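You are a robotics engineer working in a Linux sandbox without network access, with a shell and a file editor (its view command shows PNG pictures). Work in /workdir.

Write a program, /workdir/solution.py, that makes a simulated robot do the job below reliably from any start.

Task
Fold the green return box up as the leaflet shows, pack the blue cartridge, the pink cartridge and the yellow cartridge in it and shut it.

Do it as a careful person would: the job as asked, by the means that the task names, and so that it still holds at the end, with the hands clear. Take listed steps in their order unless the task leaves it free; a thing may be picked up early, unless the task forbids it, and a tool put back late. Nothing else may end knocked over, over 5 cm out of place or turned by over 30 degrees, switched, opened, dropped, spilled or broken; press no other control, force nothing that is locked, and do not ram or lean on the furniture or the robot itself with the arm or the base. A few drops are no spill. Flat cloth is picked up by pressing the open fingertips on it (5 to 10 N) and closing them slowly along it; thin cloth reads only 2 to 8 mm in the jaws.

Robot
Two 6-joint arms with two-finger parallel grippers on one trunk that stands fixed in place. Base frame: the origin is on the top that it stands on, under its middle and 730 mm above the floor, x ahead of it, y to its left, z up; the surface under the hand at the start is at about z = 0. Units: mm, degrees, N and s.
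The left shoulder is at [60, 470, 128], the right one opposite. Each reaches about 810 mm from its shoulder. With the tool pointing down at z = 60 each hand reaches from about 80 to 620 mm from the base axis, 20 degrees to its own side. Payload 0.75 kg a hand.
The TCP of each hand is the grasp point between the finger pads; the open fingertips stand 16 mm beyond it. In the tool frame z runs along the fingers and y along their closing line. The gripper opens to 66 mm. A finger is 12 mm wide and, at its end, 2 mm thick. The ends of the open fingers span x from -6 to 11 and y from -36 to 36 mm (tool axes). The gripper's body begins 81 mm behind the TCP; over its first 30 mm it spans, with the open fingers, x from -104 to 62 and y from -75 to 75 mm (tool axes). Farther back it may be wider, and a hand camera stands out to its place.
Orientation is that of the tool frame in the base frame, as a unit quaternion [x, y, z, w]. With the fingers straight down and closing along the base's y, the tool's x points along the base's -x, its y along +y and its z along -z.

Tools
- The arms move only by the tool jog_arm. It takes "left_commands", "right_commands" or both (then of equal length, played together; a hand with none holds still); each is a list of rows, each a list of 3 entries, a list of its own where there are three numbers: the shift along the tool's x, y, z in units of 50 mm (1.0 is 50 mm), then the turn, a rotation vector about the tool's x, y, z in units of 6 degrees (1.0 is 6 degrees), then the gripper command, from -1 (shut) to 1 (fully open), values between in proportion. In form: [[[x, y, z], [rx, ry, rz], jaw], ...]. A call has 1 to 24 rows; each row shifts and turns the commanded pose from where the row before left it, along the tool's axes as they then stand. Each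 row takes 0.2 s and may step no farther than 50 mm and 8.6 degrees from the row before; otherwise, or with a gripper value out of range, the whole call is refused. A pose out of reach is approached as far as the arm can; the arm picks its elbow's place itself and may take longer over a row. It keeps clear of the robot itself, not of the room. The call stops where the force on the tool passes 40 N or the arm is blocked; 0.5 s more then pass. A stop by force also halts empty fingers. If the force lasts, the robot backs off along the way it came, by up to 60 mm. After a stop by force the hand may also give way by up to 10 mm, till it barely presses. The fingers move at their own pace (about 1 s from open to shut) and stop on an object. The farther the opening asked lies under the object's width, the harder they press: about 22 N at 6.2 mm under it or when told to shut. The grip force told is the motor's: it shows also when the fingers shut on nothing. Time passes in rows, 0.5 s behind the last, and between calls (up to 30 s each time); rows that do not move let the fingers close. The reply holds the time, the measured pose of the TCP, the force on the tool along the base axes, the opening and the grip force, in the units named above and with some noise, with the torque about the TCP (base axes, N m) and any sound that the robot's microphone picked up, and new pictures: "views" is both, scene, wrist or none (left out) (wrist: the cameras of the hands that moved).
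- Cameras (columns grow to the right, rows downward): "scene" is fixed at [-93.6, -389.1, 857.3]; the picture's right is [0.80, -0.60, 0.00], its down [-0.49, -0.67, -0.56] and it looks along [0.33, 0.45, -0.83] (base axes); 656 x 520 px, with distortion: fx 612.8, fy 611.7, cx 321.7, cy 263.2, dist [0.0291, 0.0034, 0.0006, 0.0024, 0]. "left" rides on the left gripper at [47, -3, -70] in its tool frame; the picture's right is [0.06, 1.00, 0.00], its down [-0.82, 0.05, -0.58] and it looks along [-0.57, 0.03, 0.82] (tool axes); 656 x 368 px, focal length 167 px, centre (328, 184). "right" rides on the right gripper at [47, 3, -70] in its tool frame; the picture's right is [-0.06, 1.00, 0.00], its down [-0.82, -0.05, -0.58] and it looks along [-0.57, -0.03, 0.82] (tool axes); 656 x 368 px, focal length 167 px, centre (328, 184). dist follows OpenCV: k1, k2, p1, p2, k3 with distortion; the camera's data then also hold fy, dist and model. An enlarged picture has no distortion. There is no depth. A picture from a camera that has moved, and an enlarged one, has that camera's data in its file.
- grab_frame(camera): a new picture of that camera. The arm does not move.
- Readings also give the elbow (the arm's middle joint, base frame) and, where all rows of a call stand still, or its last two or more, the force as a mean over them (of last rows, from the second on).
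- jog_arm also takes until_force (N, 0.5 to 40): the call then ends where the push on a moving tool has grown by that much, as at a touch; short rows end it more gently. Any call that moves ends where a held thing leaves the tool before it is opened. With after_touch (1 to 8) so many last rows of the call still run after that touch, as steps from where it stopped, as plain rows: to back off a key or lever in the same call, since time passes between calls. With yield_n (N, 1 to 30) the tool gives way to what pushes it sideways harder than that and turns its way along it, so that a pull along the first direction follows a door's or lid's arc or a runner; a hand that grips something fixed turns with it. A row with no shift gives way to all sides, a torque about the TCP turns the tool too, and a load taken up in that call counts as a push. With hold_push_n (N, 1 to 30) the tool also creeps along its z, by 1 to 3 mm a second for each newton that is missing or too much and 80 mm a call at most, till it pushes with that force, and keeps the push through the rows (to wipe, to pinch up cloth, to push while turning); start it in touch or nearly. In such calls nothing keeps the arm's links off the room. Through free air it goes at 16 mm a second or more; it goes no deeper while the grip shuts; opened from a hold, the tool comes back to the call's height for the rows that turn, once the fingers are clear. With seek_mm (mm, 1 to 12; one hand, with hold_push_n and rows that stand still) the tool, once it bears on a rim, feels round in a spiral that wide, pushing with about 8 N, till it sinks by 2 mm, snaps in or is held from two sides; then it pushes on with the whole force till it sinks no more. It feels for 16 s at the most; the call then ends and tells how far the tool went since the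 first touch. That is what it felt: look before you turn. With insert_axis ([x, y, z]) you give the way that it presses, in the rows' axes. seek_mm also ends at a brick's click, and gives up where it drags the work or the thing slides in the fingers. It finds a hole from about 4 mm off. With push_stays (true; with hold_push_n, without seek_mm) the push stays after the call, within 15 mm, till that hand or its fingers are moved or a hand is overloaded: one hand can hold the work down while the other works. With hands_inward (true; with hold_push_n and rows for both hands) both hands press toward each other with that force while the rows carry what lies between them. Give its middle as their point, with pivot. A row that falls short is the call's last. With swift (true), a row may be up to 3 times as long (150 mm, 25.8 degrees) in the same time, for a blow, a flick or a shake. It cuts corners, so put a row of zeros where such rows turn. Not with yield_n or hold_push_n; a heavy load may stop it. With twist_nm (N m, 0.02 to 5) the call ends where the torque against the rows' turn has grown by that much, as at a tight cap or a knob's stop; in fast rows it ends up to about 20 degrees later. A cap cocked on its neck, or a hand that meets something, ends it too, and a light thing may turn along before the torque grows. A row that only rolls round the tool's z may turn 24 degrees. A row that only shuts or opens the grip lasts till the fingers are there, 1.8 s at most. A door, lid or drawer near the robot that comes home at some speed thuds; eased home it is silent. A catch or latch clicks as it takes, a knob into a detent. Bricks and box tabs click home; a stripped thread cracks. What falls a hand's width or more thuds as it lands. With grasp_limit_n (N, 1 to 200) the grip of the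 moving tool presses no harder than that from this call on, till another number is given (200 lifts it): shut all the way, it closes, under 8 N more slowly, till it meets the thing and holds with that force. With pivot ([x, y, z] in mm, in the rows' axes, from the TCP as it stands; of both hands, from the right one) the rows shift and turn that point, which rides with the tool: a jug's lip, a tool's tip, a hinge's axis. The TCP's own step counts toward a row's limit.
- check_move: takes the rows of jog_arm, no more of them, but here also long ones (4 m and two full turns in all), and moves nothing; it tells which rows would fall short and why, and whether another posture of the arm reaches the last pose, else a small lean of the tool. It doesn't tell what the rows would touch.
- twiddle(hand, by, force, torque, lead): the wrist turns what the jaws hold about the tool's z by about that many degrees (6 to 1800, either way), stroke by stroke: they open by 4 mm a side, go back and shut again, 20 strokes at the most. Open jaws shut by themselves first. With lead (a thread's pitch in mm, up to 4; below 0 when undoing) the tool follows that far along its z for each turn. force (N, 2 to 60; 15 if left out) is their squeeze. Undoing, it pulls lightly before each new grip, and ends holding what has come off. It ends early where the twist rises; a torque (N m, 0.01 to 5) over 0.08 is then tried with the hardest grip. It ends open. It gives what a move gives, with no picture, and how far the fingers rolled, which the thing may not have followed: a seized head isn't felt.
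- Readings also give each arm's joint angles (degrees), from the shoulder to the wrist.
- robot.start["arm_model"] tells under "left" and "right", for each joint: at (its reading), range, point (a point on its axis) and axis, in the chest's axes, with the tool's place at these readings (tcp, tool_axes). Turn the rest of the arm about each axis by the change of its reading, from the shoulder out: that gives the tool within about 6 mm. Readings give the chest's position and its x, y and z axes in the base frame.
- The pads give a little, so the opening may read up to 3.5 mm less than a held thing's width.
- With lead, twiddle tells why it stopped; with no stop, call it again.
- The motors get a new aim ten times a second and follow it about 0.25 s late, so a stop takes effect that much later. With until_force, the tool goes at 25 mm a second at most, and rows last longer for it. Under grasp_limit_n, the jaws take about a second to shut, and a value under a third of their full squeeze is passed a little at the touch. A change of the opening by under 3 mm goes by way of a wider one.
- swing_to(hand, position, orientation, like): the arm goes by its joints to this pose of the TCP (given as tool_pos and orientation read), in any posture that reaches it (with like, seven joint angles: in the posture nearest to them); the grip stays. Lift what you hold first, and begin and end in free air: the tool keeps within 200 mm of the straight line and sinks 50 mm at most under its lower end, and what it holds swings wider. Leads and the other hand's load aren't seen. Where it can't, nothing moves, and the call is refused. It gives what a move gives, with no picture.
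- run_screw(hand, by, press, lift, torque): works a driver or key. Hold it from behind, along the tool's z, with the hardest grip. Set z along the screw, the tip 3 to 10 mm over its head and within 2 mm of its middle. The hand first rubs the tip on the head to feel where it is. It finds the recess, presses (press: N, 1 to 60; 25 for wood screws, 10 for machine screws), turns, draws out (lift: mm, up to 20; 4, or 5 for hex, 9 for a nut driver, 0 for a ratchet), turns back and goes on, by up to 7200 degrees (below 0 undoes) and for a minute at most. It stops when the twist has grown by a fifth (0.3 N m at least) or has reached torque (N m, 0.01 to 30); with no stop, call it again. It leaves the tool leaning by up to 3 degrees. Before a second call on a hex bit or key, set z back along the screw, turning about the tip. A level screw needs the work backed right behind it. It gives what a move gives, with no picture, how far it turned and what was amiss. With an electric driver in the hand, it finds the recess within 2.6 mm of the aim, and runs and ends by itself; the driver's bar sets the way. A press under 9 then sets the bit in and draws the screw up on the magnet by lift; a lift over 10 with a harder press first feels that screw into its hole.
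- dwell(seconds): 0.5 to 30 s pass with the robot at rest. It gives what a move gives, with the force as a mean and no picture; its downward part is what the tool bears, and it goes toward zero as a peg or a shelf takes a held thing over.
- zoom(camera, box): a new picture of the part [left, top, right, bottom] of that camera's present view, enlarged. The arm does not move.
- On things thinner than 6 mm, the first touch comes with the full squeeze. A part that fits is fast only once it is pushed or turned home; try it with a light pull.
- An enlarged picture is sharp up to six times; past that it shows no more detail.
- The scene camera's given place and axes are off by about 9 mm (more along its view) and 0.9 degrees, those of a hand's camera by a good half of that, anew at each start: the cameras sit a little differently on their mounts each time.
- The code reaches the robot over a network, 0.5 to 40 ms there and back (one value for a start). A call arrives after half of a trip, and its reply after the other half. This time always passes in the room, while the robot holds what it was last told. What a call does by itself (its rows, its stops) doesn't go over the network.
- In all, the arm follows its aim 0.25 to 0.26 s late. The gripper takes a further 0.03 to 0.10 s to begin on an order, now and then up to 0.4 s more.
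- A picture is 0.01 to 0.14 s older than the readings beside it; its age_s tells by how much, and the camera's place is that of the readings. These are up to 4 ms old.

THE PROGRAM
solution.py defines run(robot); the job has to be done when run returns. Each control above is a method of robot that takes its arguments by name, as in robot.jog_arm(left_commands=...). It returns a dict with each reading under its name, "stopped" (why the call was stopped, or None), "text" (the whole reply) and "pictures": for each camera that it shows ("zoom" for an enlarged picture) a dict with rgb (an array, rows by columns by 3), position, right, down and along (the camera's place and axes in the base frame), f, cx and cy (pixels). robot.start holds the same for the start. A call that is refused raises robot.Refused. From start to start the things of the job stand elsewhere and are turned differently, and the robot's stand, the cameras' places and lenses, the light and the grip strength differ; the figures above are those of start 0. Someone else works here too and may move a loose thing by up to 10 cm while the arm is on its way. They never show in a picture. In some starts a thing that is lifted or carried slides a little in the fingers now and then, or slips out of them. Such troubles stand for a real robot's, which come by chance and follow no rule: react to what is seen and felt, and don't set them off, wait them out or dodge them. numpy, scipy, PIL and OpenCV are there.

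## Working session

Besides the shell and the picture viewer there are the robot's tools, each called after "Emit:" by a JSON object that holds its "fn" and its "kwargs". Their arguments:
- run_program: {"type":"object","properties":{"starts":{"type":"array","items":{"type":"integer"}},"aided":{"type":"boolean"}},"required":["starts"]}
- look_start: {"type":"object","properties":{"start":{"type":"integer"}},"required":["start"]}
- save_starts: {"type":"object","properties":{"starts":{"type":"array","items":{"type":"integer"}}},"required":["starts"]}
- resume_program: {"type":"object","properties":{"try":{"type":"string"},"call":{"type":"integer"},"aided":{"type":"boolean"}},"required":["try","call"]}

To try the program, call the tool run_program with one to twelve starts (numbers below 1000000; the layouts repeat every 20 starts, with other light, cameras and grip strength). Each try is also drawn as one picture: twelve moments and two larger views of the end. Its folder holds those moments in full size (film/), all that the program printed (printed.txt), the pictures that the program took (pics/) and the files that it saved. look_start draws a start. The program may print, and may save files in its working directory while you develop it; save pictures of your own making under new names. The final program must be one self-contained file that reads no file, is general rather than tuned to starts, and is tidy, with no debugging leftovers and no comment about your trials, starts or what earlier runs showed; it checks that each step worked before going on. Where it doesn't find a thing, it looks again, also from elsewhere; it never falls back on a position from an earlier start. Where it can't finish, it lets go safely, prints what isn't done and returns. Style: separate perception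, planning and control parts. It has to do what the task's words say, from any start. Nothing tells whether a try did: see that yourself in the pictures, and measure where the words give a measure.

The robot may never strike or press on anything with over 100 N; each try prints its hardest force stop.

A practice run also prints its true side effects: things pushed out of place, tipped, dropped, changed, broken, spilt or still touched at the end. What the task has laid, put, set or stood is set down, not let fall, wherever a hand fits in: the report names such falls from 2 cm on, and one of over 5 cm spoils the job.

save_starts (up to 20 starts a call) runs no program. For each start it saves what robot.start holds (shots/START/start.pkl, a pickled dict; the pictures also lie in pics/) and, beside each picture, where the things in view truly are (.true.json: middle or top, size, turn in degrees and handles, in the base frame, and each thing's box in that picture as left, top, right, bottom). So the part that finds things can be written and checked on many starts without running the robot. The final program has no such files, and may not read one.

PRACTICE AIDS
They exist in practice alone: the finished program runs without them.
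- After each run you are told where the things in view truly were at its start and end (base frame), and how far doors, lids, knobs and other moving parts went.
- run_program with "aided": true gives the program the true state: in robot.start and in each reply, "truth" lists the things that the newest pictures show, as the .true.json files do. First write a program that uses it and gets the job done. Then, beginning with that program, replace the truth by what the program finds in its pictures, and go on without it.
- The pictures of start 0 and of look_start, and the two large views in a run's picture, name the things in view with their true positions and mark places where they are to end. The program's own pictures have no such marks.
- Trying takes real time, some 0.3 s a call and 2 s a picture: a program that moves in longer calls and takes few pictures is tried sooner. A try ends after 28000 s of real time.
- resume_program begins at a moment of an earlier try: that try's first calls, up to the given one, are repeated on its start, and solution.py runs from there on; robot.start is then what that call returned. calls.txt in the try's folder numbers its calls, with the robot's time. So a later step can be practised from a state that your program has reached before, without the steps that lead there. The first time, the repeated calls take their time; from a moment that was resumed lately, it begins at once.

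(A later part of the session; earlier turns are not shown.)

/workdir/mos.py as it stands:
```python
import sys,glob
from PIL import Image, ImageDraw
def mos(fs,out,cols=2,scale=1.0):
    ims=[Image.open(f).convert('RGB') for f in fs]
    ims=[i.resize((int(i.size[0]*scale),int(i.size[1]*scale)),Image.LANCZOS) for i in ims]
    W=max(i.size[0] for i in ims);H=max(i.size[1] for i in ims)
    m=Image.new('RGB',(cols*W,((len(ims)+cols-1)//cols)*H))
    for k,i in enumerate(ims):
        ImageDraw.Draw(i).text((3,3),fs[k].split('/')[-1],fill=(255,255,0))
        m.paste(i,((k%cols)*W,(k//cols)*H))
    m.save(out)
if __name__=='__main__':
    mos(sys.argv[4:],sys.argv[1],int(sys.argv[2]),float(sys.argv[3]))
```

```bash
cd /workdir; cat src/7job.py
```

```text
# ---------------------------------------------------------------- the job

class Job(Skills):
    """The leaflet's steps. Each one does only what is still missing, and checks the outcome."""
    # The angle that a crease is bent to, the angle at which it is to come to rest, and the least that will do.
    BENDS = {**dict.fromkeys(SIDES, (151, 89, 84)), **dict.fromkeys(WINGS, (158, 95, 89)), 'flap': (120, 68, 52),
             **dict.fromkeys(EARS[:2], (166, 97, 88)), **dict.fromkeys(EARS[2:], (145, 84, 68))}
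    SLOTS = {'blue': -46, 'pink': 46, 'yellow': 0}

    def steps(self):
        return [('find the things', self.survey), ('lay the blank ready', self.lay_out),
                ('fold the side walls up', self.fold_sides), ('turn the ears in', self.fold_ears),
                ('roll the front wall over the ears', self.roll_front), ('lock the front wall', self.lock_front),
                ("fold the lid's wings and flap in", self.fold_lid_parts), ('raise the back wall', self.raise_back),
                ('pack the cartridges', self.pack), ('shut the lid', self.shut)]

    def attempt(self, step, tries=8):
        for left in reversed(range(tries)):
            try:
                if left < tries - 1 and self.roles:
                    self.inspect('rear', (0, 20, 30))
                return step()
            except (Trouble, self.robot.Refused) as trouble:
                log('TROUBLE', trouble, where())  # DEV
                self.let_go()
                if not left:
                    raise Trouble(trouble) from None

    def survey(self):
        pictures = self.robot.start['pictures']
        if self.box is None:
            self.eyes.find_all([self.eyes.view_of(pictures['scene'])] +
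                               [View(pictures[hand], camera_pose(pictures[hand])) for hand in HANDS])
        for view in self.search():
            self.eyes.find_all([view])
            if self.box and self.room.leaflet is not None and len(self.room.cartridges) == len(COLOURS):
                break
        if self.box is None:
            raise Trouble('the blank is not to be seen')
        self.calibrate(VIEWS[:5], 0)
        self.eyes.find_all([self.eyes.view()])
        left, right = self.hands.arms
        self.roles = {'rear': left, 'front': right} if self.box.pose[1, 1] > 0 else {'rear': right, 'front': left}

    def place(self, ahead, toward_rear):
        """A place for the box with its lid toward the rear hand."""
        side = np.sign(self.roles['rear'].chain.shoulder[1])
        return planar(ahead, toward_rear * side, 90 - 90 * side)

    def lay_out(self):
        self.set_stage(self.place(200, 85), STROKES['sides'] + STROKES['ears'] + STROKES['roll'])
        self.calibrate(VIEWS, 4)

    def bend(self, name, skill):
        """Bend a crease, each time a little farther, till it stays."""
        aim, wanted, least = self.BENDS[name]
        for _ in range(3):
            if self.box[name] >= least:
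                return
            if skill == self.fold:
                self.start_crease(name)
            skill(name, aim)
            if self.box[name] > 45:
                aim = min(176, aim + min(14, (wanted - self.box[name]) / 0.56))
        if self.box[name] < least - 5:
            raise Trouble(f'the {name} does not stay folded')

    def fold_up(self, names):
        for name in names:
            self.start_crease(name)
        for name in names:
            self.bend(name, self.fold)

    def fold_sides(self):
        self.fold_up(SIDES)

    def fold_ears(self):
        for name in EARS:
            self.bend(name, self.turn_ear)

    def roll_front(self):
        if self.box['front'] > 75 and self.box['top'] + self.box['inner'] > 160:
            return
        bent = self.box['top'] + self.box['inner'] > 50
        if not bent:
            self.start_crease('inner')
        stroke = CUP if bent else brake_stroke(self.box['inner'])
        self.make_room(stroke, CUP, FLOOR_PIN)
        arm, flip = self.approach(stroke, FLOOR_PIN)
        pin = self.hold(FLOOR_PIN)
        if not bent:
            self.brake(arm, flip)
            if self.box['top'] + self.box['inner'] < 50:
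                raise Trouble("the front wall's top has not bent")
        self.cup(arm, flip, pin)

    def lock_front(self):
        self.make_room(LOCK, SQUEEZE)
        for x in (0, 45, -45):
            if self.hands.clicks < 2:
                self.lock(x)
            if not self.hands.clicks:
                arm, flip = self.approach(SQUEEZE)
                self.go(arm, SQUEEZE.poses(flip)[1], step=10, free=True)
                self.squeeze(arm, flip)
        if not self.hands.clicks:
            raise Trouble('the tabs have not clicked home')
        self.room.box = self.box.folded(dict.fromkeys((*ROLL, *SIDES, *EARS[2:]), 90))

    def fold_lid_parts(self):
        self.set_stage(self.place(205, -55), STROKES['lid'])
        self.fold_up(['flap'])
        self.fold_up(WINGS)

    def raise_back(self):
        if self.box['back'] < 12:
            self.lift_lid()
        if self.box['back'] < 12:
            raise Trouble('the lid has not come up')
        arm, flip, holder = self.push_lid(10)
        self.hands.wait(4)
        self.go(arm, *(lid_pushing(flip, *stop) for stop in steps([(90, 10), (55, 8)], 6)),
                lid_pushing(flip, 55, 8, 45), lid_pushing(flip, 55, 8, 45, 40), step=8)
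        self.look()
        self.hands.rise(holder, 120)
        if self.box['back'] < 32:
            raise Trouble('the back wall has not come up')

    def pack(self):
        for colour, x in self.SLOTS.items():
            for _ in range(3):
                if colour in self.room.cartridges and self.room.packed(colour):
                    break
                self.inspect('front', (0, 0, 30))
                self.carry(colour, [self.box.pose @ shift(x, 5, CARD) @ turn(UP, 90)], -12 * np.sign(x))
        views = self.inspect('front', (0, 0, 10))
        for colour in COLOURS:
            if not (self.eyes.find_cartridge(colour, views[1:], 9) and self.room.packed(colour)):
                self.find(colour)
                raise Trouble(f'the {colour} cartridge is not in the box')

    def is_shut(self):
        return self.box['back'] > 80 and self.box['back'] + self.box['lid'] > 162

    def shut(self):
        if not self.is_shut():
            self.tuck(*self.push_lid(52))
        self.go_home(*self.hands.arms)
        self.expect_lid(self.box['back'], self.box['lid'], self.box['flap'])
        views = self.inspect('front', (0, -40, 50))
        if not self.is_shut() or self.eyes.shows_contents(views):
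            raise Trouble('the lid has not stayed shut')
        self.go_home(*self.hands.arms)


def run(robot):
    job = Job(robot)
    steps_left = job.steps()
    try:
        while steps_left:
            job.attempt(steps_left[0][1])
            steps_left.pop(0)
    except Trouble as trouble:
        print(f'Stopped: {trouble}. Not done: {", ".join(name for name, _ in steps_left)}.')
    else:
        print('The box is folded, packed and shut.')
```

```bash
cd /workdir; cat src/5hands.py; cat src/2model.py | sed -n 1,140p; cat build
```

```text
# ---------------------------------------------------------------- control

class Arm:
    """What is known of one arm: its calibration, its goal and the command that the robot holds."""

    def __init__(self, start, hand):
        self.hand = hand
        self.chain = Chain(start, hand)
        self.home = choose_home(self.chain, np.array(start['pictures']['scene']['position']))
        self.offsets = np.zeros(6)
        self.opening = 66.0
        self.load = None
        self.ground = 1.5
        self.read(start)
        self.restart()

    def read(self, reply):
        self.reading = pose(Rotation.from_quat(reply[self.hand + '_orientation']).as_matrix(),
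                            reply[self.hand + '_tool_pos'])
        joints = np.radians(reply[self.hand + '_joint angles'])[Chain.USED]
        solved = self.chain.solve(self.reading, joints)
        self.measured = joints if solved is None else solved
        self.width = reply[self.hand + '_gripper_width']
        self.squeeze = reply[self.hand + '_grasp_force']

    def restart(self):
        """Take up the state in which the robot's command is the measured pose."""
        self.command = self.reading
        self.q = self.measured.copy()
        self.aim = self.q.copy()
        self.play = np.zeros(6)
        self.trim = np.zeros(6)
        self.push = np.zeros(3)

    def anchor(self):
        """Work out afresh, from where the arm has come to rest in free air, which command the robot holds."""
        lead, band = self.chain.loading(self.measured, np.zeros(3))
        self.command = self.chain.forward(self.measured + lead + self.play * band)
        self.trim = np.zeros(6)

    @property
    def goal(self):
        return self.chain.forward(self.q + self.offsets)

    @property
    def actual(self):
        return self.chain.forward(self.measured + self.offsets)

    @property
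    def miss(self):
        """From where the fingertips are to where they should be."""
        return apply(self.goal, TIP) - apply(self.actual, TIP)

    def tip_heights(self):
        return apply(self.actual, [(2.5, -self.width / 2, 16), (2.5, self.width / 2, 16)])[:, 2]

    def spheres(self):
        return self.chain.spheres(self.measured + self.offsets, self.width)

    def at_home(self):
        return np.abs(self.q + self.offsets - self.home).max() < 0.08

    def joints_along(self, poses):
        path = self.chain.along(poses, self.q + self.offsets)
        if path is None:
            raise Trouble(f'the {self.hand} arm cannot reach there')
        return [q - self.offsets for q in path]

    def rows_through(self, poses):
        """The rows that take the command through these poses."""
        strides = [inverse(A) @ B for A, B in zip([self.command] + poses, poses)]
        return [[(stride[:3, 3] / 50).tolist(), (np.degrees(rotvec(stride[:3, :3])) / 6).tolist(),
                 float(self.opening / 33 - 1)] for stride in strides]

    def command_for(self, q, push):
        """Take q as the next goal; the pose to command, with sag, friction and the push allowed for."""
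        lead, band = self.chain.loading(q, push)
        self.play = np.clip(self.play + 3 * (q + lead - self.aim) / band, -1, 1)
        self.q, self.aim, self.push = q, q + lead, push
        return self.chain.forward(self.aim + self.play * band + self.trim)


class Hands:
    """Moves the two arms. Poses and forces are given in the base frame."""

    def __init__(self, robot):
        self.robot = robot
        self.arms = [Arm(robot.start, hand) for hand in HANDS]
        self.clicks = 0

    def other(self, arm):
        return self.arms[1 - self.arms.index(arm)]

    def take(self, reply):
        self.clicks += sum(line.count('click') for line in reply['text'].split('\n') if 'heard' in line)
        for arm in self.arms:
            arm.read(reply)

    def send(self, commands, **options):
        """Play commanded poses (arm: list). Card that slides between the jaws is no reason to stop."""
        slides = 0
        while any(map(len, commands.values())):
            reply = self.robot.jog_arm(**{arm.hand + '_commands': arm.rows_through(poses[:24])
                                          for arm, poses in commands.items()}, **options)
            self.take(reply)
            slid = re.search(r'row (\d+).*left the tool', reply['stopped'] or '')
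            if slid and slides < 6 and not any(arm.load for arm in commands):
                slides += 1
                ways = [[arm.reading] + poses[int(slid[1]) - 1:] for arm, poses in commands.items()]
                commands = dict(zip(commands, self.divided([list(zip(way, way[1:])) for way in ways], 48, 8.3)))
                for arm in commands:
                    arm.command = arm.reading
                continue
            shortfalls = re.findall(r'short by ([\d.]+) mm and ([\d.]+) degrees', reply['text'])
            if reply['stopped'] or np.any(np.array(shortfalls, float).reshape(-1, 2) > (3.5, 6)):
                for arm in commands:
                    arm.restart()
                raise Blocked(reply['stopped'] or 'a move fell short')
            for arm, poses in commands.items():
                arm.command = poses[:24][-1]
            commands = {arm: poses[24:] for arm, poses in commands.items()}

    def follow(self, paths, push=None):
        """Play joint paths of equal length (arm: list) while each arm's push goes over to the one given."""
        steps = []
        for arm, path in paths.items():
            pushes = np.linspace(arm.push, (push or {}).get(arm, arm.push), len(path) + 1)[1:]
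            poses = [arm.command] + [arm.command_for(q, force) for q, force in zip(path, pushes)]
            steps.append(list(zip(poses, poses[1:])))
        self.send(dict(zip(paths, self.divided(steps, 48, 8.3))))

    @staticmethod
    def divided(ways, step, angle, least=1):
        """Lists of legs (from, to), cut into equally many poses no farther apart than given."""
        poses = [[] for _ in ways]
        for legs in zip(*ways):
            parts = max(least, int(max(max(d / step, a / angle) for d, a in (apart(*leg) for leg in legs))) + 1)
            for sequence, (A, B) in zip(poses, legs):
                sequence += [between(A, B, (k + 1) / parts) for k in range(parts)]
        return poses

    def move(self, ways, step=20, angle=5, rows=1, push=None, free=False):
        """Move in straight lines through poses (arm: list); `free` says that nothing is touched on the way."""
        legs = [list(zip([arm.goal] + way, way)) for arm, way in ways.items()]
        self.follow({arm: arm.joints_along(poses) for arm, poses in zip(ways, self.divided(legs, step, angle, rows))},
                    push)
        if free:
            for arm in ways:
                arm.trim += 0.35 * (arm.q - arm.measured)

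    def swing(self, arm, route):
        """Go by the joints through free air."""
        pace, path = np.radians([4, 4, 5, 7, 7, 7.5]), [arm.q]
        for q in np.array(route) - arm.offsets:
            path += list(np.linspace(path[-1], q, int(np.abs((q - path[-1]) / pace).max()) + 3)[1:])
        self.follow({arm: path[1:]}, {arm: np.zeros(3)})
        if np.linalg.norm(arm.miss) > 6 or np.abs(arm.trim).max() > np.radians(1.2):
            arm.anchor()
            self.follow({arm: [arm.q] * 2})

    def settle(self, arm, within=1.0):
        """Correct what the joints' friction has left, till the fingertips are at their goal."""
        for _ in range(4):
            if np.linalg.norm(arm.miss) < within:
                return
            error = arm.q - arm.measured
            band = arm.chain.loading(arm.q, arm.push)[1]
            wrong = np.abs(error) > np.radians(0.07)
            same = wrong & (error * arm.play > 0)
            arm.trim = arm.trim + np.where(same, 0.9 * error, 0)
            arm.play = np.where(wrong & ~same, 0.75 * np.sign(error), arm.play)
            self.send({arm: [arm.chain.forward(arm.aim + arm.play * band + arm.trim)] * 2})

    def press(self, arm, force, travel=12):
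        """Push down with this force and go on till the fingertips bear on something; whether they do."""
        lowest = arm.goal[2, 3] - travel
        for _ in range(8):
            before = apply(arm.actual, TIP)
            self.follow({arm: [arm.q] * 3}, {arm: -force * UP})
            ahead = arm.miss[2]
            arm.q = arm.joints_along([shift(z=-ahead) @ arm.goal])[0]
            if abs(ahead) < 0.8 and np.linalg.norm(apply(arm.actual, TIP) - before) < 1.5:
                return True
            if arm.goal[2, 3] < lowest:
                break
        return False

    def rise(self, arm, height):
        """Stop pushing and lift the fingertips straight up to this height."""
        self.move({arm: [shift(z=4) @ arm.goal]}, rows=2, push={arm: np.zeros(3)})
        self.move({arm: [shift(z=max(0, height - apply(arm.goal, TIP)[2])) @ arm.goal]})

    def grip(self, arm, opening, limit=200):
        arm.opening = opening
        self.send({arm: [arm.command] * 2}, grasp_limit_n=limit)

    def wait(self, seconds):
        self.take(self.robot.dwell(seconds=seconds))


# ---------------------------------------------------------------- models of the things

CARD = 3.0
Panel = namedtuple('Panel', 'parent hinge out width outline')


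def cut_blank():
    """The panels of the flat blank: the floor's middle is the origin, x runs across, y toward the lid."""
    def panel(parent, hinge, out, width, outline):
        return Panel(parent, np.array([*hinge, CARD / 2]), np.array([*out, 0.0]), width, np.array(outline, float))

    def mirrored(half):
        return half + [(-x, y) for x, y in half[::-1]]

    panels = {
        'floor': panel(None, (0, 0), (0, 1), 0, mirrored([(81.5, -61.5), (81.5, 61.5)])),
        'front': panel('floor', (0, -61.5), (0, -1), 58.2, mirrored([(83, -61.5), (83, -119.7)])),
        'top': panel('front', (0, -119.7), (0, -1), 6.6, mirrored([(79, -119.7), (79, -126.3)])),
        'inner': panel('top', (0, -126.3), (0, -1), 57.2, mirrored(
            [(79, -126.3), (76, -183.5), (64, -183.5), (63, -186.5), (29, -186.5), (28, -183.5)])),
        'back': panel('floor', (0, 61.5), (0, 1), 58.2, mirrored([(82.5, 61.5), (82.5, 119.7)])),
        'lid': panel('back', (0, 119.7), (0, 1), 112.9, mirrored(
            [(78.5, 119.7), (78.5, 126), (76.7, 126), (76.7, 225), (78.5, 225), (78.5, 232.6)])),
        'flap': panel('lid', (0, 232.6), (0, 1), 49, mirrored([(73, 232.6), (61, 281.6)])),
    }
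    side = [(81.5, -58.3), (140.5, -58.3), (140.5, 58.3), (81.5, 58.3)]
    ear = [(84.5, 58.3), (138.5, 58.3), (138.5, 97), (128.5, 117.3), (84.5, 117.3)]
    wing = [(76.7, 126), (86, 126.5), (98, 134), (110, 149), (127, 180), (127, 205), (78.5, 225), (76.7, 225)]
    for hand, s in (('right', 1), ('left', -1)):
        panels[hand + ' side'] = panel('floor', (81.5 * s, 26), (s, 0), 59, np.multiply(side, (s, 1)))
        panels[hand + ' wing'] = panel('lid', (76.7 * s, 192), (s, 0), 50.3, np.multiply(wing, (s, 1)))
        for end, e in (('back', 1), ('front', -1)):
            panels[f'{hand} {end} ear'] = panel(hand + ' side', (81.5 * s, 58.3 * e), (0, e), 59,
                                                np.multiply(ear, (s, e)))
    return panels


PANELS = cut_blank()
NAMES = list(PANELS)
SIDES = ('right side', 'left side')
WINGS = ('right wing', 'left wing')
EARS = ('right back ear', 'left back ear', 'right front ear', 'left front ear')
ROLL = ('front', 'top', 'inner')


class Card:
    """The blank as a raster of panel numbers, and as points on its faces and along its edges."""
    CORNER = np.array([-150.0, -200.0])

    def __init__(self):
        self.raster = np.full((1000, 600), -1, np.int16)
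        for number, panel in enumerate(PANELS.values()):
            cv2.fillPoly(self.raster, [np.round((panel.outline - self.CORNER) * 32).astype(np.int32)], number, shift=4)
        grid = np.array(list(product(np.arange(-135, 140, 15), np.arange(-180, 280, 15))), float)
        self.face_points = grid[self.panel_at(grid) >= 0]
        self.face_panels = self.panel_at(self.face_points)
        rows = []
        for number, (name, panel) in enumerate(PANELS.items()):
            joined = [i for i, other in enumerate(NAMES) if other == panel.parent or PANELS[other].parent == name]
            for a, b in zip(panel.outline, np.roll(panel.outline, -1, 0)):
                normal = unit([b[1] - a[1], a[0] - b[0]])
                if self.panel_at((a + b) / 2 + 1.2 * normal) == number:
                    normal = -normal
                count = int(np.linalg.norm(b - a) / 3)
                for k in range(count):
                    point = a + (b - a) * (k + 0.5) / count
                    rows.append([number, *point, *normal, self.panel_at(point + 0.8 * normal) not in joined])
        rows = np.array(rows, float)
        self.edge_panels, self.edge_points = rows[:, 0].astype(int), rows[:, 1:3]
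        self.edge_normals, self.edge_cut = rows[:, 3:5], rows[:, 5] > 0

    def panel_at(self, points):
        cells = np.round((np.clip(points, (-149, -199), (149, 299)) - self.CORNER) * 2).astype(int)
        return self.raster[cells[..., 1], cells[..., 0]]


BLANK = Card()


def placed(frames, panels, points, heights=CARD / 2):
    """Where points of the flat blank lie once their panels have these frames."""
    flat = np.column_stack([points, np.broadcast_to(heights, len(points))])
    return np.einsum('nij,nj->ni', frames[panels, :3, :3], flat) + frames[panels, :3, 3]


class Box:
    """Where the box lies and how far each crease is folded."""

    def __init__(self, place, angles=None):
        self.pose = place
        self.angles = {**dict.fromkeys(NAMES, 0.0), **(angles or {})}

    def __getitem__(self, name):
        return self.angles[name]

    def folded(self, angles):
        return Box(self.pose, {**self.angles, **angles})

    def moved(self, place):
        return Box(place, self.angles)

    def frames(self):
        frames = {}
        for name, panel in PANELS.items():
            frames[name] = self.pose if panel.parent is None else \
                frames[panel.parent] @ turn(np.cross(panel.out, UP), self.angles[name], panel.hinge)
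        return np.array(list(frames.values()))

    def surface(self):
        return placed(self.frames(), BLANK.face_panels, BLANK.face_points)

    def outline(self):
        return placed(self.frames(), BLANK.edge_panels[::4], BLANK.edge_points[::4])

    def spheres(self):
        return spheres(np.r_[self.surface(), self.outline()], 2)


CARTRIDGE = np.array([66.0, 39.0, 16.0])
COLOURS = ('blue', 'pink', 'yellow')
LEAFLET_LEAN = 28.0


class Cartridge(namedtuple('Cartridge', 'pose size')):
    """A cartridge: the frame under its middle, with x along it, and its size as it lies."""

    def spheres(self):
        grid = product((-0.38, -0.13, 0.13, 0.38), (-0.3, 0.3), (0.25, 0.75))
        return spheres(apply(self.pose, np.array(list(grid)) * self.size), 10)

    def lying_like(self, other):
        """Its pose, end for end if that is nearer to the other pose."""
        return planar(*self.pose[:2, 3], yaw_of(other) + wrap(yaw_of(self.pose) - yaw_of(other), 180))


def on_leaflet(spots):
    """Points of the sheet in the frame of its lower edge's middle; x runs away from the reader."""
    across, up = np.asarray(spots, float).T
    return np.column_stack([up * sind(LEAFLET_LEAN), -across, up * cosd(LEAFLET_LEAN)])

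#!/bin/bash
# ./build final | ./build "CHEAT=True;RESUME=('064',3);UPTO=5"
cd /workdir
if [ "$1" = final ]; then cat src/[1-7]*.py | grep -v '# DEV' > solution.py; else (cat src/[1-7]*.py devtail.py; echo "$1") > solution.py; fi
python -c "import ast;ast.parse(open('solution.py').read())"; python -m pyflakes solution.py 2>/dev/null | head
```

```bash
cd /workdir; ls runs | tail -20; grep -a -E "push|lifted|TROUBLE|CK" runs/073_start16/printed.txt | cut -c1-330; echo; grep -a -E "pushed|lifted" runs/072_*/printed.txt | cut -c1-260
```

```text
071_start4
071_start5
071_start7
071_start8
071_start9
072_start13
072_start15
072_start16
072_start17
072_start18
072_start19
072_start2
072_start20
072_start26
072_start3
072_start30
072_start8
073_start16
074_start2
075_start20
```

```bash
cd /workdir; ls runs/073_start16 | head -30; cat lg; cat devtail.py | head -120
```

```text
calls.txt
ck7.pk
film
film.png
log.txt
look0700.pk
look0705.pk
look0726.pk
look0732.pk
look0737.pk
look0792.pk
pics
printed.txt
solution.py
texts.txt
#!/bin/bash
# ./lg RUNDIRGLOB [grep -v pattern]
cat runs/$1/log.txt | sed 's/  */ /g; s/\[ /[/g; s/the force on the tool passed its limit at//; s/(the readings are from after the stop); the commanded pose is now the measured one//' | cut -c1-260


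# ================= DEV
import pickle,time,traceback,os
np.set_printoptions(precision=1,suppress=True,linewidth=250)
_log=open('log.txt','w');_txt=open('texts.txt','w');G=dict(n=0,truth={},t0=time.time(),clock=0,k=0,last={})
def log(*a):
    print(f"#{G['n']}",*[f'{x:.1f}' if isinstance(x,(float,np.floating)) else x for x in a],file=_log);_log.flush()
def where(): return '<'.join(f'{f.name}:{f.lineno}' for f in traceback.extract_tb(__import__('sys').exc_info()[2])[::-1][:5])
TN={'front':'front wall','top':'wall top','inner':'inner wall','back':'back wall','flap':'lid flap','right wing':'right lid wing','left wing':'left lid wing'}
AB={n:''.join(w[0] for w in TN.get(n,n).split()).upper() for n in NAMES}
class Counted:
    def __init__(s,robot): s._r=robot;s.start=robot.start;s.Refused=robot.Refused;s.note(robot.start)
    def note(s,r):
        G['f']=[r[h+'_contact_force'] for h in HANDS] if 'left_contact_force' in r else G.get('f');G['last']={t['name']:t for t in r.get('truth',[])};G['truth'].update({k:{**t,'n':G['n']} for k,t in G['last'].items()});G['clock']=r.get('clock',G['clock'])
    def __getattr__(s,k):
        f=getattr(s._r,k)
        def g(**kw):
            r=f(**kw);G['n']+=1;s.note(r)
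            _txt.write(f"--{G['n']} {k} "+' / '.join(l for l in r.get('text','').split('\n') if not l.startswith(('left_','right_','chest','clock','truth','left joints','right joints')))[:500]+'\n');_txt.flush()
            o=[l[:150] for l in r.get('text','').split('\n') if 'heard' in l or 'short' in l]
            if o or r.get('stopped'): log('  !',r.get('stopped'),o)
            return r
        return g
def true_box():
    T=G['truth'];b=T.get('green return box')
    if b: return Box(planar(*b['centre'][:2],b['yaw']),{n:T['green return box '+TN.get(n,n)]['now'] for n in NAMES if 'green return box '+TN.get(n,n) in T})
def truth_now():
    b=true_box()
    return '' if b is None else f"T[{b.pose[0,3]:.0f} {b.pose[1,3]:.0f} {yaw_of(b.pose):.0f}{' TILT%d'%G['truth']['green return box']['tilt'] if G['truth']['green return box']['tilt'] else ''}] "+' '.join(f'{AB[n]}{b[n]:.0f}' for n in NAMES if abs(b[n])>2 and abs(b[n]-90)>1.5)
def forces(): return 'F'+str(np.round(G['f']).astype(int).tolist()).replace(',','')
def snap(j):
    j.eyes.picture(around=j.box.outline());[j.eyes.picture(a) for a in j.hands.arms];log('  snap')
def plain(o):
    if isinstance(o,Box): return ('Box',o.pose,o.angles)
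    if isinstance(o,Cartridge): return ('Cartridge',o.pose,o.size)
    if isinstance(o,dict): return {k:plain(v) for k,v in o.items()}
    return o
def unplain(o):
    if isinstance(o,tuple) and isinstance(o[0],str): return globals()[o[0]](*o[1:])
    if isinstance(o,dict): return {k:unplain(v) for k,v in o.items()}
    return o
_vinit=View.__init__
def _vi(s,picture,camera,screens=(),light=0): _vinit(s,picture,camera,screens,light);s.picture=picture;s.screens=screens;s.light=light
View.__init__=_vi
def packv(v): return ({**{k:x for k,x in v.picture.items() if k!='rgb'},'png':cv2.imencode('.jpg',np.ascontiguousarray(v.picture['rgb'][...,::-1]),[cv2.IMWRITE_JPEG_QUALITY,97,cv2.IMWRITE_JPEG_SAMPLING_FACTOR,cv2.IMWRITE_JPEG_SAMPLING_FACTOR_444])[1],"screens":v.screens,"light":v.light},v.camera)
def note_look(e,views,ranges,box,fits):
    t=true_box();pickle.dump(dict(views=[packv(v) for v in views],ranges=ranges,prior=plain(e.room.box),est=plain(box),truth=plain(t)),open(f"look{G['n']:04d}.pk",'wb'))
    f,m=support(box,views);o=f"  look{len(views)} {f:.0f}/{m:.0f}{'' if fits else ' NOFIT'}"
    if t:
        d=inverse(t.pose)@box.pose;o+=f' d[{d[0,3]:.1f} {d[1,3]:.1f} {yaw_of(d):.1f}] '+' '.join(f'{AB[n]}{box[n]:.0f}/{t[n]:.0f}' for n in NAMES if n in ranges or abs(box[n]-t[n])>6)
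        if CHEAT:
            if apart(t.pose,box.pose)[0]>3 or apart(t.pose,box.pose)[1]>1.5: box.pose=t.pose;o+=' CHEAT'
            box.angles.update({n:t[n] for n in NAMES if abs(box[n]-t[n])>4})
    else: o+=f' [{box.pose[0,3]:.0f} {box.pose[1,3]:.0f} {yaw_of(box.pose):.1f}] '+' '.join(f'{AB[n]}{box[n]:.0f}' for n in ranges)
    log(o)
def note_cartridge(e,colour,views,error,c):
    t=G['truth'].get(colour+' cartridge');pickle.dump(dict(views=[packv(v) for v in views],colour=colour,truth=t),open(f"cart{G['n']:04d}{colour}.pk",'wb'))
    if c is None: log('  cart',colour,'none')
    else: log('  cart',colour,error,c.pose[:2,3].round(),c.size[2],*(['d',c.pose[:2,3]-t['centre'][:2],wrap(yaw_of(c.pose)-t['yaw'],180)] if t else []))
def note_shot(e,arm,picture,edges):
    G.setdefault('shots',[]).append((arm.hand[0] if arm else 's')+(str(len(edges.panels)) if edges else '-'))
    pickle.dump(dict(views=[packv(e.view_of(picture,arm))],prior=plain(e.room.box),truth=plain(true_box())),open(f"shot{G['n']:04d}.pk",'wb'))
def note_calibration(e,misfits,sound):
    t=true_box();log('calib',sound,' '.join(G.pop('shots')),np.array(misfits),*e.errors.values(),*([e.room.box.pose[:2,3]-t.pose[:2,3],wrap(yaw_of(e.room.box.pose)-yaw_of(t.pose))] if t else []))
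def state(j):
    return dict(start={k:v for k,v in j.robot.start.items()},G=G,arms=[plain({k:v for k,v in a.__dict__.items() if k!='chain'}) for a in j.hands.arms],clicks=j.hands.clicks,room=plain(j.room.__dict__),errors=j.eyes.errors,
        roles={k:a.hand for k,a in j.roles.items()},job=plain({k:v for k,v in j.__dict__.items() if k not in('robot','room','hands','eyes','roles')}))
def run(robot):
    rb=Counted(robot);first=0
    if RESUME:
        S,R_=min(((pickle.load(open(glob_one(f'/workdir/runs/{r[0]}/ck{r[1]}.pk'),'rb')),r) for r in (RESUME if isinstance(RESUME,list) else [RESUME])),key=lambda o:abs(o[0]['G']['clock']-robot.start['clock']))
        G.update(S['G'],t0=time.time());rb.start=S['start'];first=R_[1]+1
        if len(R_)>2: globals()['UPTO']=R_[2]
    j=Job(rb)
    if RESUME:
        for a,d in zip(j.hands.arms,S['arms']): a.__dict__.update(unplain(d))
        j.hands.clicks=S['clicks'];j.room.__dict__.update(unplain(S['room']));j.eyes.errors=S['errors'];j.roles={k:j.hands.arms[HANDS.index(h)] for k,h in S['roles'].items()};j.__dict__.update({k:v if k=='unsure' else unplain(v) for k,v in S['job'].items()})
    for i,(name,step) in list(enumerate(j.steps()))[first:UPTO+1]:
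        try: j.attempt(step,**TRIES)
        except Trouble as e: log('STOPPED',name,e);print('Stopped',name,e);return
        except Exception: log(traceback.format_exc());raise
        pickle.dump(state(j),open(f'ck{i}.pk','wb'));log(f"CK{i} {name} clock {G['clock']:.0f} real {time.time()-G['t0']:.0f}",truth_now())
    print('done')
def glob_one(p):
    import glob;return sorted(glob.glob(p))[0]
CHEAT=False;RESUME=None;UPTO=99;TRIES={}
```

```bash
cd /workdir; ./lg 073_start16 | tail -42; for r in runs/072_* runs/071_start13; do echo $r $(grep -a -E "lifted|pushed" $r/log.txt | sed 's/  */ /g; s/\[ /[/g' | sed -E 's/ (R|L)[SBFW]+[0-9]+//g; s/ (FW|WT|IW)[0-9]+//g' | head -3| tr '\n' '|'); grep -a -A3 "lifted" $r/log.txt | grep -a look | head -2; done | cut -c1-330
```

```text
#700 look2 614/206 d[-7.9 1.3 -0.3] 
#705 look3 740/299 d[-8.3 1.4 -0.3] 
#719 snap
#719 lifted 2.4 [-1. -2.6 -0.6] T[232 -55 -1 TILT2] WT93 IW86 L12 LF55 RLW94 LLW93 LBE92
#726 look3 764/329 d[-8.5 0.2 -0.4] BW18/18 L2/-0 LF59/60
#732 look3 823/261 d[-7.8 1.3 -0.4] 
#737 look3 837/264 d[-7.7 1.4 -0.3] 
#747 push [17.7 1.6] [-6.9 -13.6 6.7] [0.3 1.8 0.3] F[[-4 27 7] [-4 -10 19]] T[234 -60 -1] WT94 IW85 BW18 L-7 LF66 RLW94 LLW93 LBE92
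#751 push [20.6 1.8] [-6.8 -5.3 0.2] [0.2 1.8 0.3] F[[2 10 -2] [-2 -7 18]] T[234 -60 -1] WT94 IW85 BW18 L-33 LF66 RLW94 LLW93 LBE92
#755 push [23.5 1.9] [-6.3 -5. -0.2] [0.2 1.8 0.3] F[[0 9 -2] [-3 -6 18]] T[234 -60 -1] WT94 IW85 BW18 L-33 LF66 RLW94 LLW93 LBE92
#759 push [28. 3.2] [-6.2 -4.9 -1. ] [0.2 1.8 0.3] F[[1 10 0] [-2 -7 17]] T[234 -60 -1] WT94 IW85 BW18 L-33 LF66 RLW94 LLW93 LBE92
#763 push [34. 5.6] [-2.5 -1.2 -0.4] [0.2 1.8 0.3] F[[2 2 -4] [-1 -4 17]] T[234 -60 -1] WT94 IW85 BW18 L-5 LF66 RLW94 LLW93 LBE92
#767 push [40. 8.] [-1.4 -1.4 -0.3] [0.2 1.7 0.3] F[[1 1 -4] [-2 -5 16]] T[234 -60 -1] WT94 IW85 BW18 LF66 RLW94 LLW93 LBE92
#771 push [48. 10.8] [-1.2 -0.4 0.5] [0.2 1.7 0.3] F[[-2 6 -2] [-2 -5 15]] T[234 -60 -1] WT94 IW85 BW18 L12 LF66 RLW94 LLW93 LBE92
#775 push [56. 13.6] [-2. -0.6 0.9] [0.1 1.6 0.3] F[[-2 6 0] [-2 -4 15]] T[234 -60 -1] WT94 IW85 BW18 L13 LF66 RLW94 LLW93 LBE92
#779 push [66. 14.] [-2.1 -0.2 1.1] [0. 1.5 0.4] F[[-2 7 -1] [-2 -4 14]] T[234 -60 -1] WT94 IW85 BW18 L13 LF66 RLW94 LLW93 LBE92
#783 push [78. 12.] [-1.9 -0.6 0.1] [0. 1.5 0.4] F[[-2 7 1] [-1 -4 16]] T[234 -60 -1] WT94 IW85 BW18 L13 LF66 RLW94 LLW93 LBE92
#787 push [90. 10.] [-2.3 -0.6 0.2] [0. 1.4 0.4] F[[-2 7 -1] [-2 -4 15]] T[234 -60 -1] WT94 IW85 BW18 L13 LF66 RLW94 LLW93 LBE92
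#787 pushed [-2.3 -0.6 0.2] T[234 -60 -1] WT94 IW85 BW18 L13 LF66 RLW94 LLW93 LBE92
#792 look3 691/238 d[-7.5 1.9 -0.1] BW43/18 L-0/1 LF67/66
#794 CK7 raise the back wall clock 1223 real 180 T[234 -59 -1] WT94 IW85 BW18 LF66 RLW94 LLW93 LBE92
runs/072_start13 #774 lifted 2.2 [-1. -2.8 1.6] T[206 -59 -4] L12 RLW94 RBE92 LLW94|#806 pushed [-3.2 -0.6 0.3] T[208 -61 -6] BW18 L8 RLW94 RBE92 LLW94|#926 pushed [-2.7 -0.5 0.9] T[210 -60 -6] L51 RLW94 RBE92 LLW94|
#781   look3 708/233 d[-1.5 1.1 0.3] BW18/18 L0/2 LF60/60
#788   look3 797/187 d[-1.4 1.8 0.4] 
runs/072_start15 #983 lifted 2.6 [1.4 -0.1 4.7] T[180 -22 12] L16 RLW93 RBE94 LLW93|#1025 pushed [-0.9 2.3 4.3] T[214 -56 0] L11 RLW93 RBE94 LLW93|#1130 pushed [-0.5 -0.1 6. ] T[214 -56 0] L54 RLW93 RBE94 LLW93 LBE93|
#990   look3 610/259 d[-6.5 2.0 0.2] BW17/-0 L3/3 LF65/63
#996   look3 667/269 d[-6.3 1.1 0.3] BW17/-0
runs/072_start16 #720 lifted 2.4 [-3. -3.5 -2.6] T[232 -54 -1] L12 RLW94 LLW93 LBE92|#747 pushed [-2.5 -2.1 -5.5] T[233 -62 -2] BW17 L76 RLW95 LLW95 LBE92|#843 pushed [-1.7 -1.5 -0.1] T[235 -69 -2] BW20 L72 RLW94 RBE92 LLW93|
#727   look3 685/412 d[-8.1 -0.3 0.4] BW18/17 L2/-0 LF58/60
#733   look3 831/271 d[-7.8 0.9 -0.5] 
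runs/072_start17 #688 lifted 2.4 [-0.9 -1.2 0. ] T[205 -61 0] L11 RLW95 RBE93 LLW95 LBE92|#716 pushed [-1.1 -0.2 0.7] T[207 -63 -1] L8 RLW95 RBE93 LLW94 LBE92|#814 pushed [-1.3 -0.3 0.1] T[207 -63 -1] L51 RLW95 RBE92 LLW94 LBE92|
#695   look3 926/211 d[4.1 3.2 -0.4] BW18/-0 L2/2 LF63/63
#701   look3 841/207 d[4.1 3.4 -0.4] BW18/-0
runs/072_start18 #813 lifted 2.2 [1. -0.7 0.4] T[208 -64 -6] L11 RLW94 RBE92 LLW95|#841 pushed [-0.8 -1. 0.2] T[209 -64 -7] L8 RLW94 RBE92 LLW95|#944 pushed [-1.5 -0.6 -1.3] T[209 -64 -7] L50 RLW94 RBE92 LLW95|
#820   look3 778/315 d[1.8 0.2 -0.2] BW20/-0 L-0/2 LF64/63
#826   look3 719/324 d[1.3 0.5 -0.2] BW20/-0
runs/072_start19 #773 lifted 2.3 [-2.6 -2.1 -0.8] T[224 -54 2] L11 RLW94 RBE92 LLW92 LBE93|#800 pushed [-1.9 -0.2 -1. ] T[226 -57 2] L8 RLW94 RBE92 LLW92 LBE93|#905 pushed [-2.1 -1.3 -2.7] T[226 -57 1] L48 RLW94 RBE92 LLW92 LBE93|
#780   look3 791/266 d[-1.2 -1.1 0.5] BW19/-0 L-1/0 LF64/63
#786   look3 802/253 d[0.2 -0.7 0.6] BW19/-0
runs/072_start2
runs/072_start20
runs/072_start26 #890 lifted 2.3 [0.5 0.6 1.5] T[218 78 -179] L12 RLW92 RBE93 LLW93 LBE92|#919 pushed [-0.7 1.4 1.3] T[219 81 -178] L8 RLW92 RBE93 LLW93 LBE92|#1044 pushed [-3.2 0.9 -3.4] T[219 81 -178] L48 RLW92 RBE93 LLW93 LBE92|
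#897   look3 883/445 d[2.7 0.4 0.2] BW20/-0 L-0/2 LF62/62
#903   look3 794/460 d[2.2 0.3 0.2] BW20/-0
runs/072_start3
runs/072_start30 #1262 lifted 2.3 [-0.9 -1.6 0.5] T[171 -21 12] L12 RLW95 RBE92 LLW94 LBE92|#1306 pushed [1.8 -1. 0.4] T[205 -56 0] L8 RLW95 RBE92 LLW94 LBE92|#1407 pushed [2.2 -0.5 -0.1] T[205 -56 -1] L50 RLW95 RBE92 LLW94 LBE92|
#1269   look3 769/290 d[2.1 -4.0 -0.1] BW19/-0 L0/0 LF63/63
#1275   look3 745/239 d[3.0 -4.6 -0.1] BW19/-0
runs/072_start8 #809 lifted 2.5 [0.3 -2.7 1.2] T[203 -55 -1] L11 RLW96 RBE93 LLW94 LBE94|#836 pushed [0. -0.7 1. ] T[205 -59 -2] L8 RLW96 RBE93 LLW94 LBE94|#950 pushed [-0.7 -1.2 0.5] T[205 -59 -3] L51 RLW96 RBE93 LLW94 LBE94|
#816   look3 636/247 d[5.2 -1.0 -0.3] BW20/-0 L0/2 LF60/61
#822   look3 560/294 d[5.1 -0.2 -0.4] BW20/-0
runs/071_start13 #810 lifted 2.1 [-1.5 -2.4 -3.6] T[224 -55 0] L10 RLW94 RBE92 LLW94|#840 pushed [-1.5 -1.5 -2.6] T[228 -62 -2] BW18 L69 RLW94 RBE92 LLW94|#950 pushed [-4.6 1.1 -10.2] T[230 -68 -3] BW22 L76 RLW129 RBE94 LLW128 LBE93|
#817   look3 615/320 d[-0.5 1.5 -0.3] WT87/94 BW20/-0 L1/2 LF61/61
#823   look3 794/202 d[-0.7 2.0 -0.0] WT84/94
```

```bash
cd /workdir; ls runs/073_start16/pics | tr '\n' ' '; sed -n 140,271p src/2model.py
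```

```text
756_zoom.json 756_zoom.png 757_left.json 757_left.png 760_zoom.json 760_zoom.png 761_left.json 761_left.png 762_right.json 762_right.png 774_zoom.json 774_zoom.png 775_left.json 775_left.png 776_right.json 776_right.png 781_zoom.json 781_zoom.png 782_left.json 782_left.png 783_right.json 783_right.png 787_zoom.json 787_zoom.png 788_left.json 788_left.png 789_right.json 789_right.png 793_zoom.json 793_zoom.png 794_left.json 794_left.png 795_right.json 795_right.png 804_zoom.json 804_zoom.png 805_right.json 805_right.png 808_zoom.json 808_zoom.png 809_right.json 809_right.png 812_zoom.json 812_zoom.png 813_right.json 813_right.png 816_zoom.json 816_zoom.png 817_right.json 817_right.png 820_zoom.json 820_zoom.png 821_right.json 821_right.png 824_zoom.json 824_zoom.png 825_right.json 825_right.png 828_zoom.json 828_zoom.png 829_right.json 829_right.png 832_zoom.json 832_zoom.png 833_right.json 833_right.png 836_zoom.json 836_zoom.png 837_right.json 837_right.png 840_zoom.json 840_zoom.png 841_right.json 841_right.png 844_zoom.json 844_zoom.png 845_right.json 845_right.png 848_zoom.json 848_zoom.png 849_left.json 849_left.png 850_right.json 850_right.png 

class Room:
    """What is known of the things on the top."""
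    MAST = spheres([(0, 0, z) for z in range(20, 620, 20)], [46] * 3 + [24] * 27)
    FEET = spheres([(60, y, z) for y in (-470, 470) for z in (0, 60, 120)], [80, 65, 60] * 2)
    SHEET = np.r_[on_leaflet(list(product(range(-210, 211, 21), range(0, 304, 20)))),
                  list(product(range(30, 200, 32), range(-210, 211, 30), [0]))]

    def __init__(self):
        self.box = None
        self.leaflet = None
        self.cartridges = {}

    def sheet(self):
        return spheres(np.empty((0, 3)) if self.leaflet is None else apply(self.leaflet, self.SHEET), 5)

    def furniture(self):
        return np.r_[self.MAST, self.FEET, self.sheet()]

    def loose(self, but=None):
        return np.concatenate([np.empty((0, 4))] + [cartridge.spheres() for colour, cartridge in
                                                    self.cartridges.items() if colour != but])

    def everything(self):
        return np.r_[self.furniture(), self.loose(), self.box.spheres() if self.box else np.empty((0, 4))]

    def packed(self, colour):
        x, y, _ = apply(inverse(self.box.pose), self.cartridges[colour].pose[:3, 3])
        return self.box['front'] > 70 and abs(x) < 70 and abs(y) < 50


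CAMERAS = np.array([(50, 0, -75, 20), (-80, 0, -122, 34), (-45, 0, -125, 25)], float)
PALM = np.array([(0, 58, -92, 30), (0, -58, -92, 30), (0, 0, -95, 34), (0, 0, -145, 40), (0, 0, -200, 48)], float)


def hand_spheres(M, opening):
    """A gripper as spheres: its two cameras first, then its palm and its fingers."""
    fingers = [(2, side * (opening / 2 + out), z, radius) for side in (1, -1)
               for out, z, radius in ((8, -55, 24), (5, -20, 14), (2, 8, 8))]
    parts = np.r_[CAMERAS, PALM, fingers]
    return spheres(apply(M, parts[:, :3]), parts[:, 3])


class Chain:
    """Kinematics of one arm, and how its soft joints trail their command."""
    USED = [0, 1, 3, 4, 5, 6]
    COMPLIANCE = np.radians([0.62, 0.165, 0.165, 0.78, 0.6, 1.5])
    FRICTION = np.radians([0.30, 0.24, 0.47, 0.18, 0.16, 0.33])
    FRICTION_PER_NM = np.radians([0, 0.07, 0, 0, 0, 0])
    MASSES = np.array([0, 0.8, 0.32, 0.41, 0.12, 0.6])

    def __init__(self, start, hand):
        model = start['arm_model'][hand]
        chest = np.array([0, 0, round(start['chest position'][2])])
        self.at = np.radians(model['at'])[self.USED]
        self.limits = np.radians(model['range'])[self.USED]
        self.points = np.array(model['point'])[self.USED] + chest
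        self.axes = np.array([unit(model['axis'][i]) for i in self.USED])
        self.home = pose(nearest_rotation(np.array(model['tool_axes']).T), model['tcp'] + chest)
        self.shoulder = self.points[1]

    def links(self, q):
        """The tool pose and each joint's point and axis."""
        R, p = np.eye(3), np.zeros(3)
        points, axes = np.empty((6, 3)), np.empty((6, 3))
        for i in range(6):
            points[i], axes[i] = R @ self.points[i] + p, R @ self.axes[i]
            step = rot(self.axes[i] * (q[i] - self.at[i]))
            R = R @ step
            p = points[i] - R @ self.points[i]
        return pose(R, p) @ self.home, points, axes

    def forward(self, q):
        return self.links(q)[0]

    def spheres(self, q, opening):
        """The hand and the forearm."""
        M, points, _ = self.links(q)
        return np.r_[hand_spheres(M, opening), spheres(np.linspace(points[2], points[4], 7), 36)]

    def solve(self, target, q):
        """Joint angles near q for this pose, or None if it is out of reach."""
        q = np.array(q, float)
        for _ in range(40):
            M, points, axes = self.links(q)
            error = np.r_[target[:3, 3] - M[:3, 3], 200 * rotvec(target[:3, :3] @ M[:3, :3].T)]
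            if np.abs(error).max() < 0.02:
                return q
            J = np.r_[np.cross(axes, M[:3, 3] - points).T, 200 * axes.T]
            step = np.linalg.solve(J.T @ J + 4 * np.eye(6), J.T @ error)
            q += step * min(1, 0.4 / np.abs(step).max())
        return None

    def posture(self, target):
        """The elbow-up joint angles for this pose, or None."""
        wrist = apply(target, (0, 0, -200)) - self.shoulder
        home = self.points[4] - self.shoulder
        q = np.radians([0, 20, 85, 0, 75, 0])
        q[0] = self.at[0] + self.axes[0, 2] * np.radians(wrap(np.degrees(
            np.arctan2(wrist[1], wrist[0]) - np.arctan2(home[1], home[0]))))
        roll = self.forward(q)[:3, :3].T @ target[:3, :3]
        q[5] = np.arctan2(roll[1, 0] - roll[0, 1], roll[0, 0] + roll[1, 1]) * np.sign(self.axes[5] @ self.home[:3, 2])
        q = self.solve(target, q)
        if q is None:
            return None
        q[[3, 5]] = np.radians(wrap(np.degrees(q[[3, 5]])))
        return q if self.allows(q) else None

    def along(self, poses, q=None, margin=2.0):
        """Joint angles for one pose after the other, or None."""
        path = [self.posture(poses[0]) if q is None else q]
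        for target in poses:
            path.append(None if path[-1] is None else self.solve(target, path[-1]))
            if not self.allows(path[-1], margin):
                return None
        return path[1:]

    def allows(self, q, margin=2.0):
        margin = np.radians([margin, margin, margin + 12, margin, margin, margin])
        return q is not None and np.all(q > self.limits[:, 0] + margin) and np.all(q < self.limits[:, 1] - margin)

    def loading(self, q, push):
        """How far the command must lead to bear the weight and push with the fingertips; and the dead band."""
        M, points, axes = self.links(q)
        centres = np.r_[(points[:-1] + points[1:]) / 2, [apply(M, (-15, 0, -100))]]
        weight = np.array([axes[j] @ np.cross(self.MASSES[j:] @ (centres[j:] - points[j]), -9.81e-3 * UP)
                           for j in range(6)])
        torque = np.cross(axes, apply(M, TIP) - points) @ push / 1000 - weight
        return self.COMPLIANCE * torque, self.FRICTION + self.FRICTION_PER_NM * np.abs(torque)
```

```bash
cd /workdir; P=runs/073_start16/pics; python mos.py v/a.png 2 0.9 $P/793_zoom.png $P/804_zoom.png $P/808_zoom.png $P/820_zoom.png $P/805_right.png $P/809_right.png
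```

```text
(no output)
```

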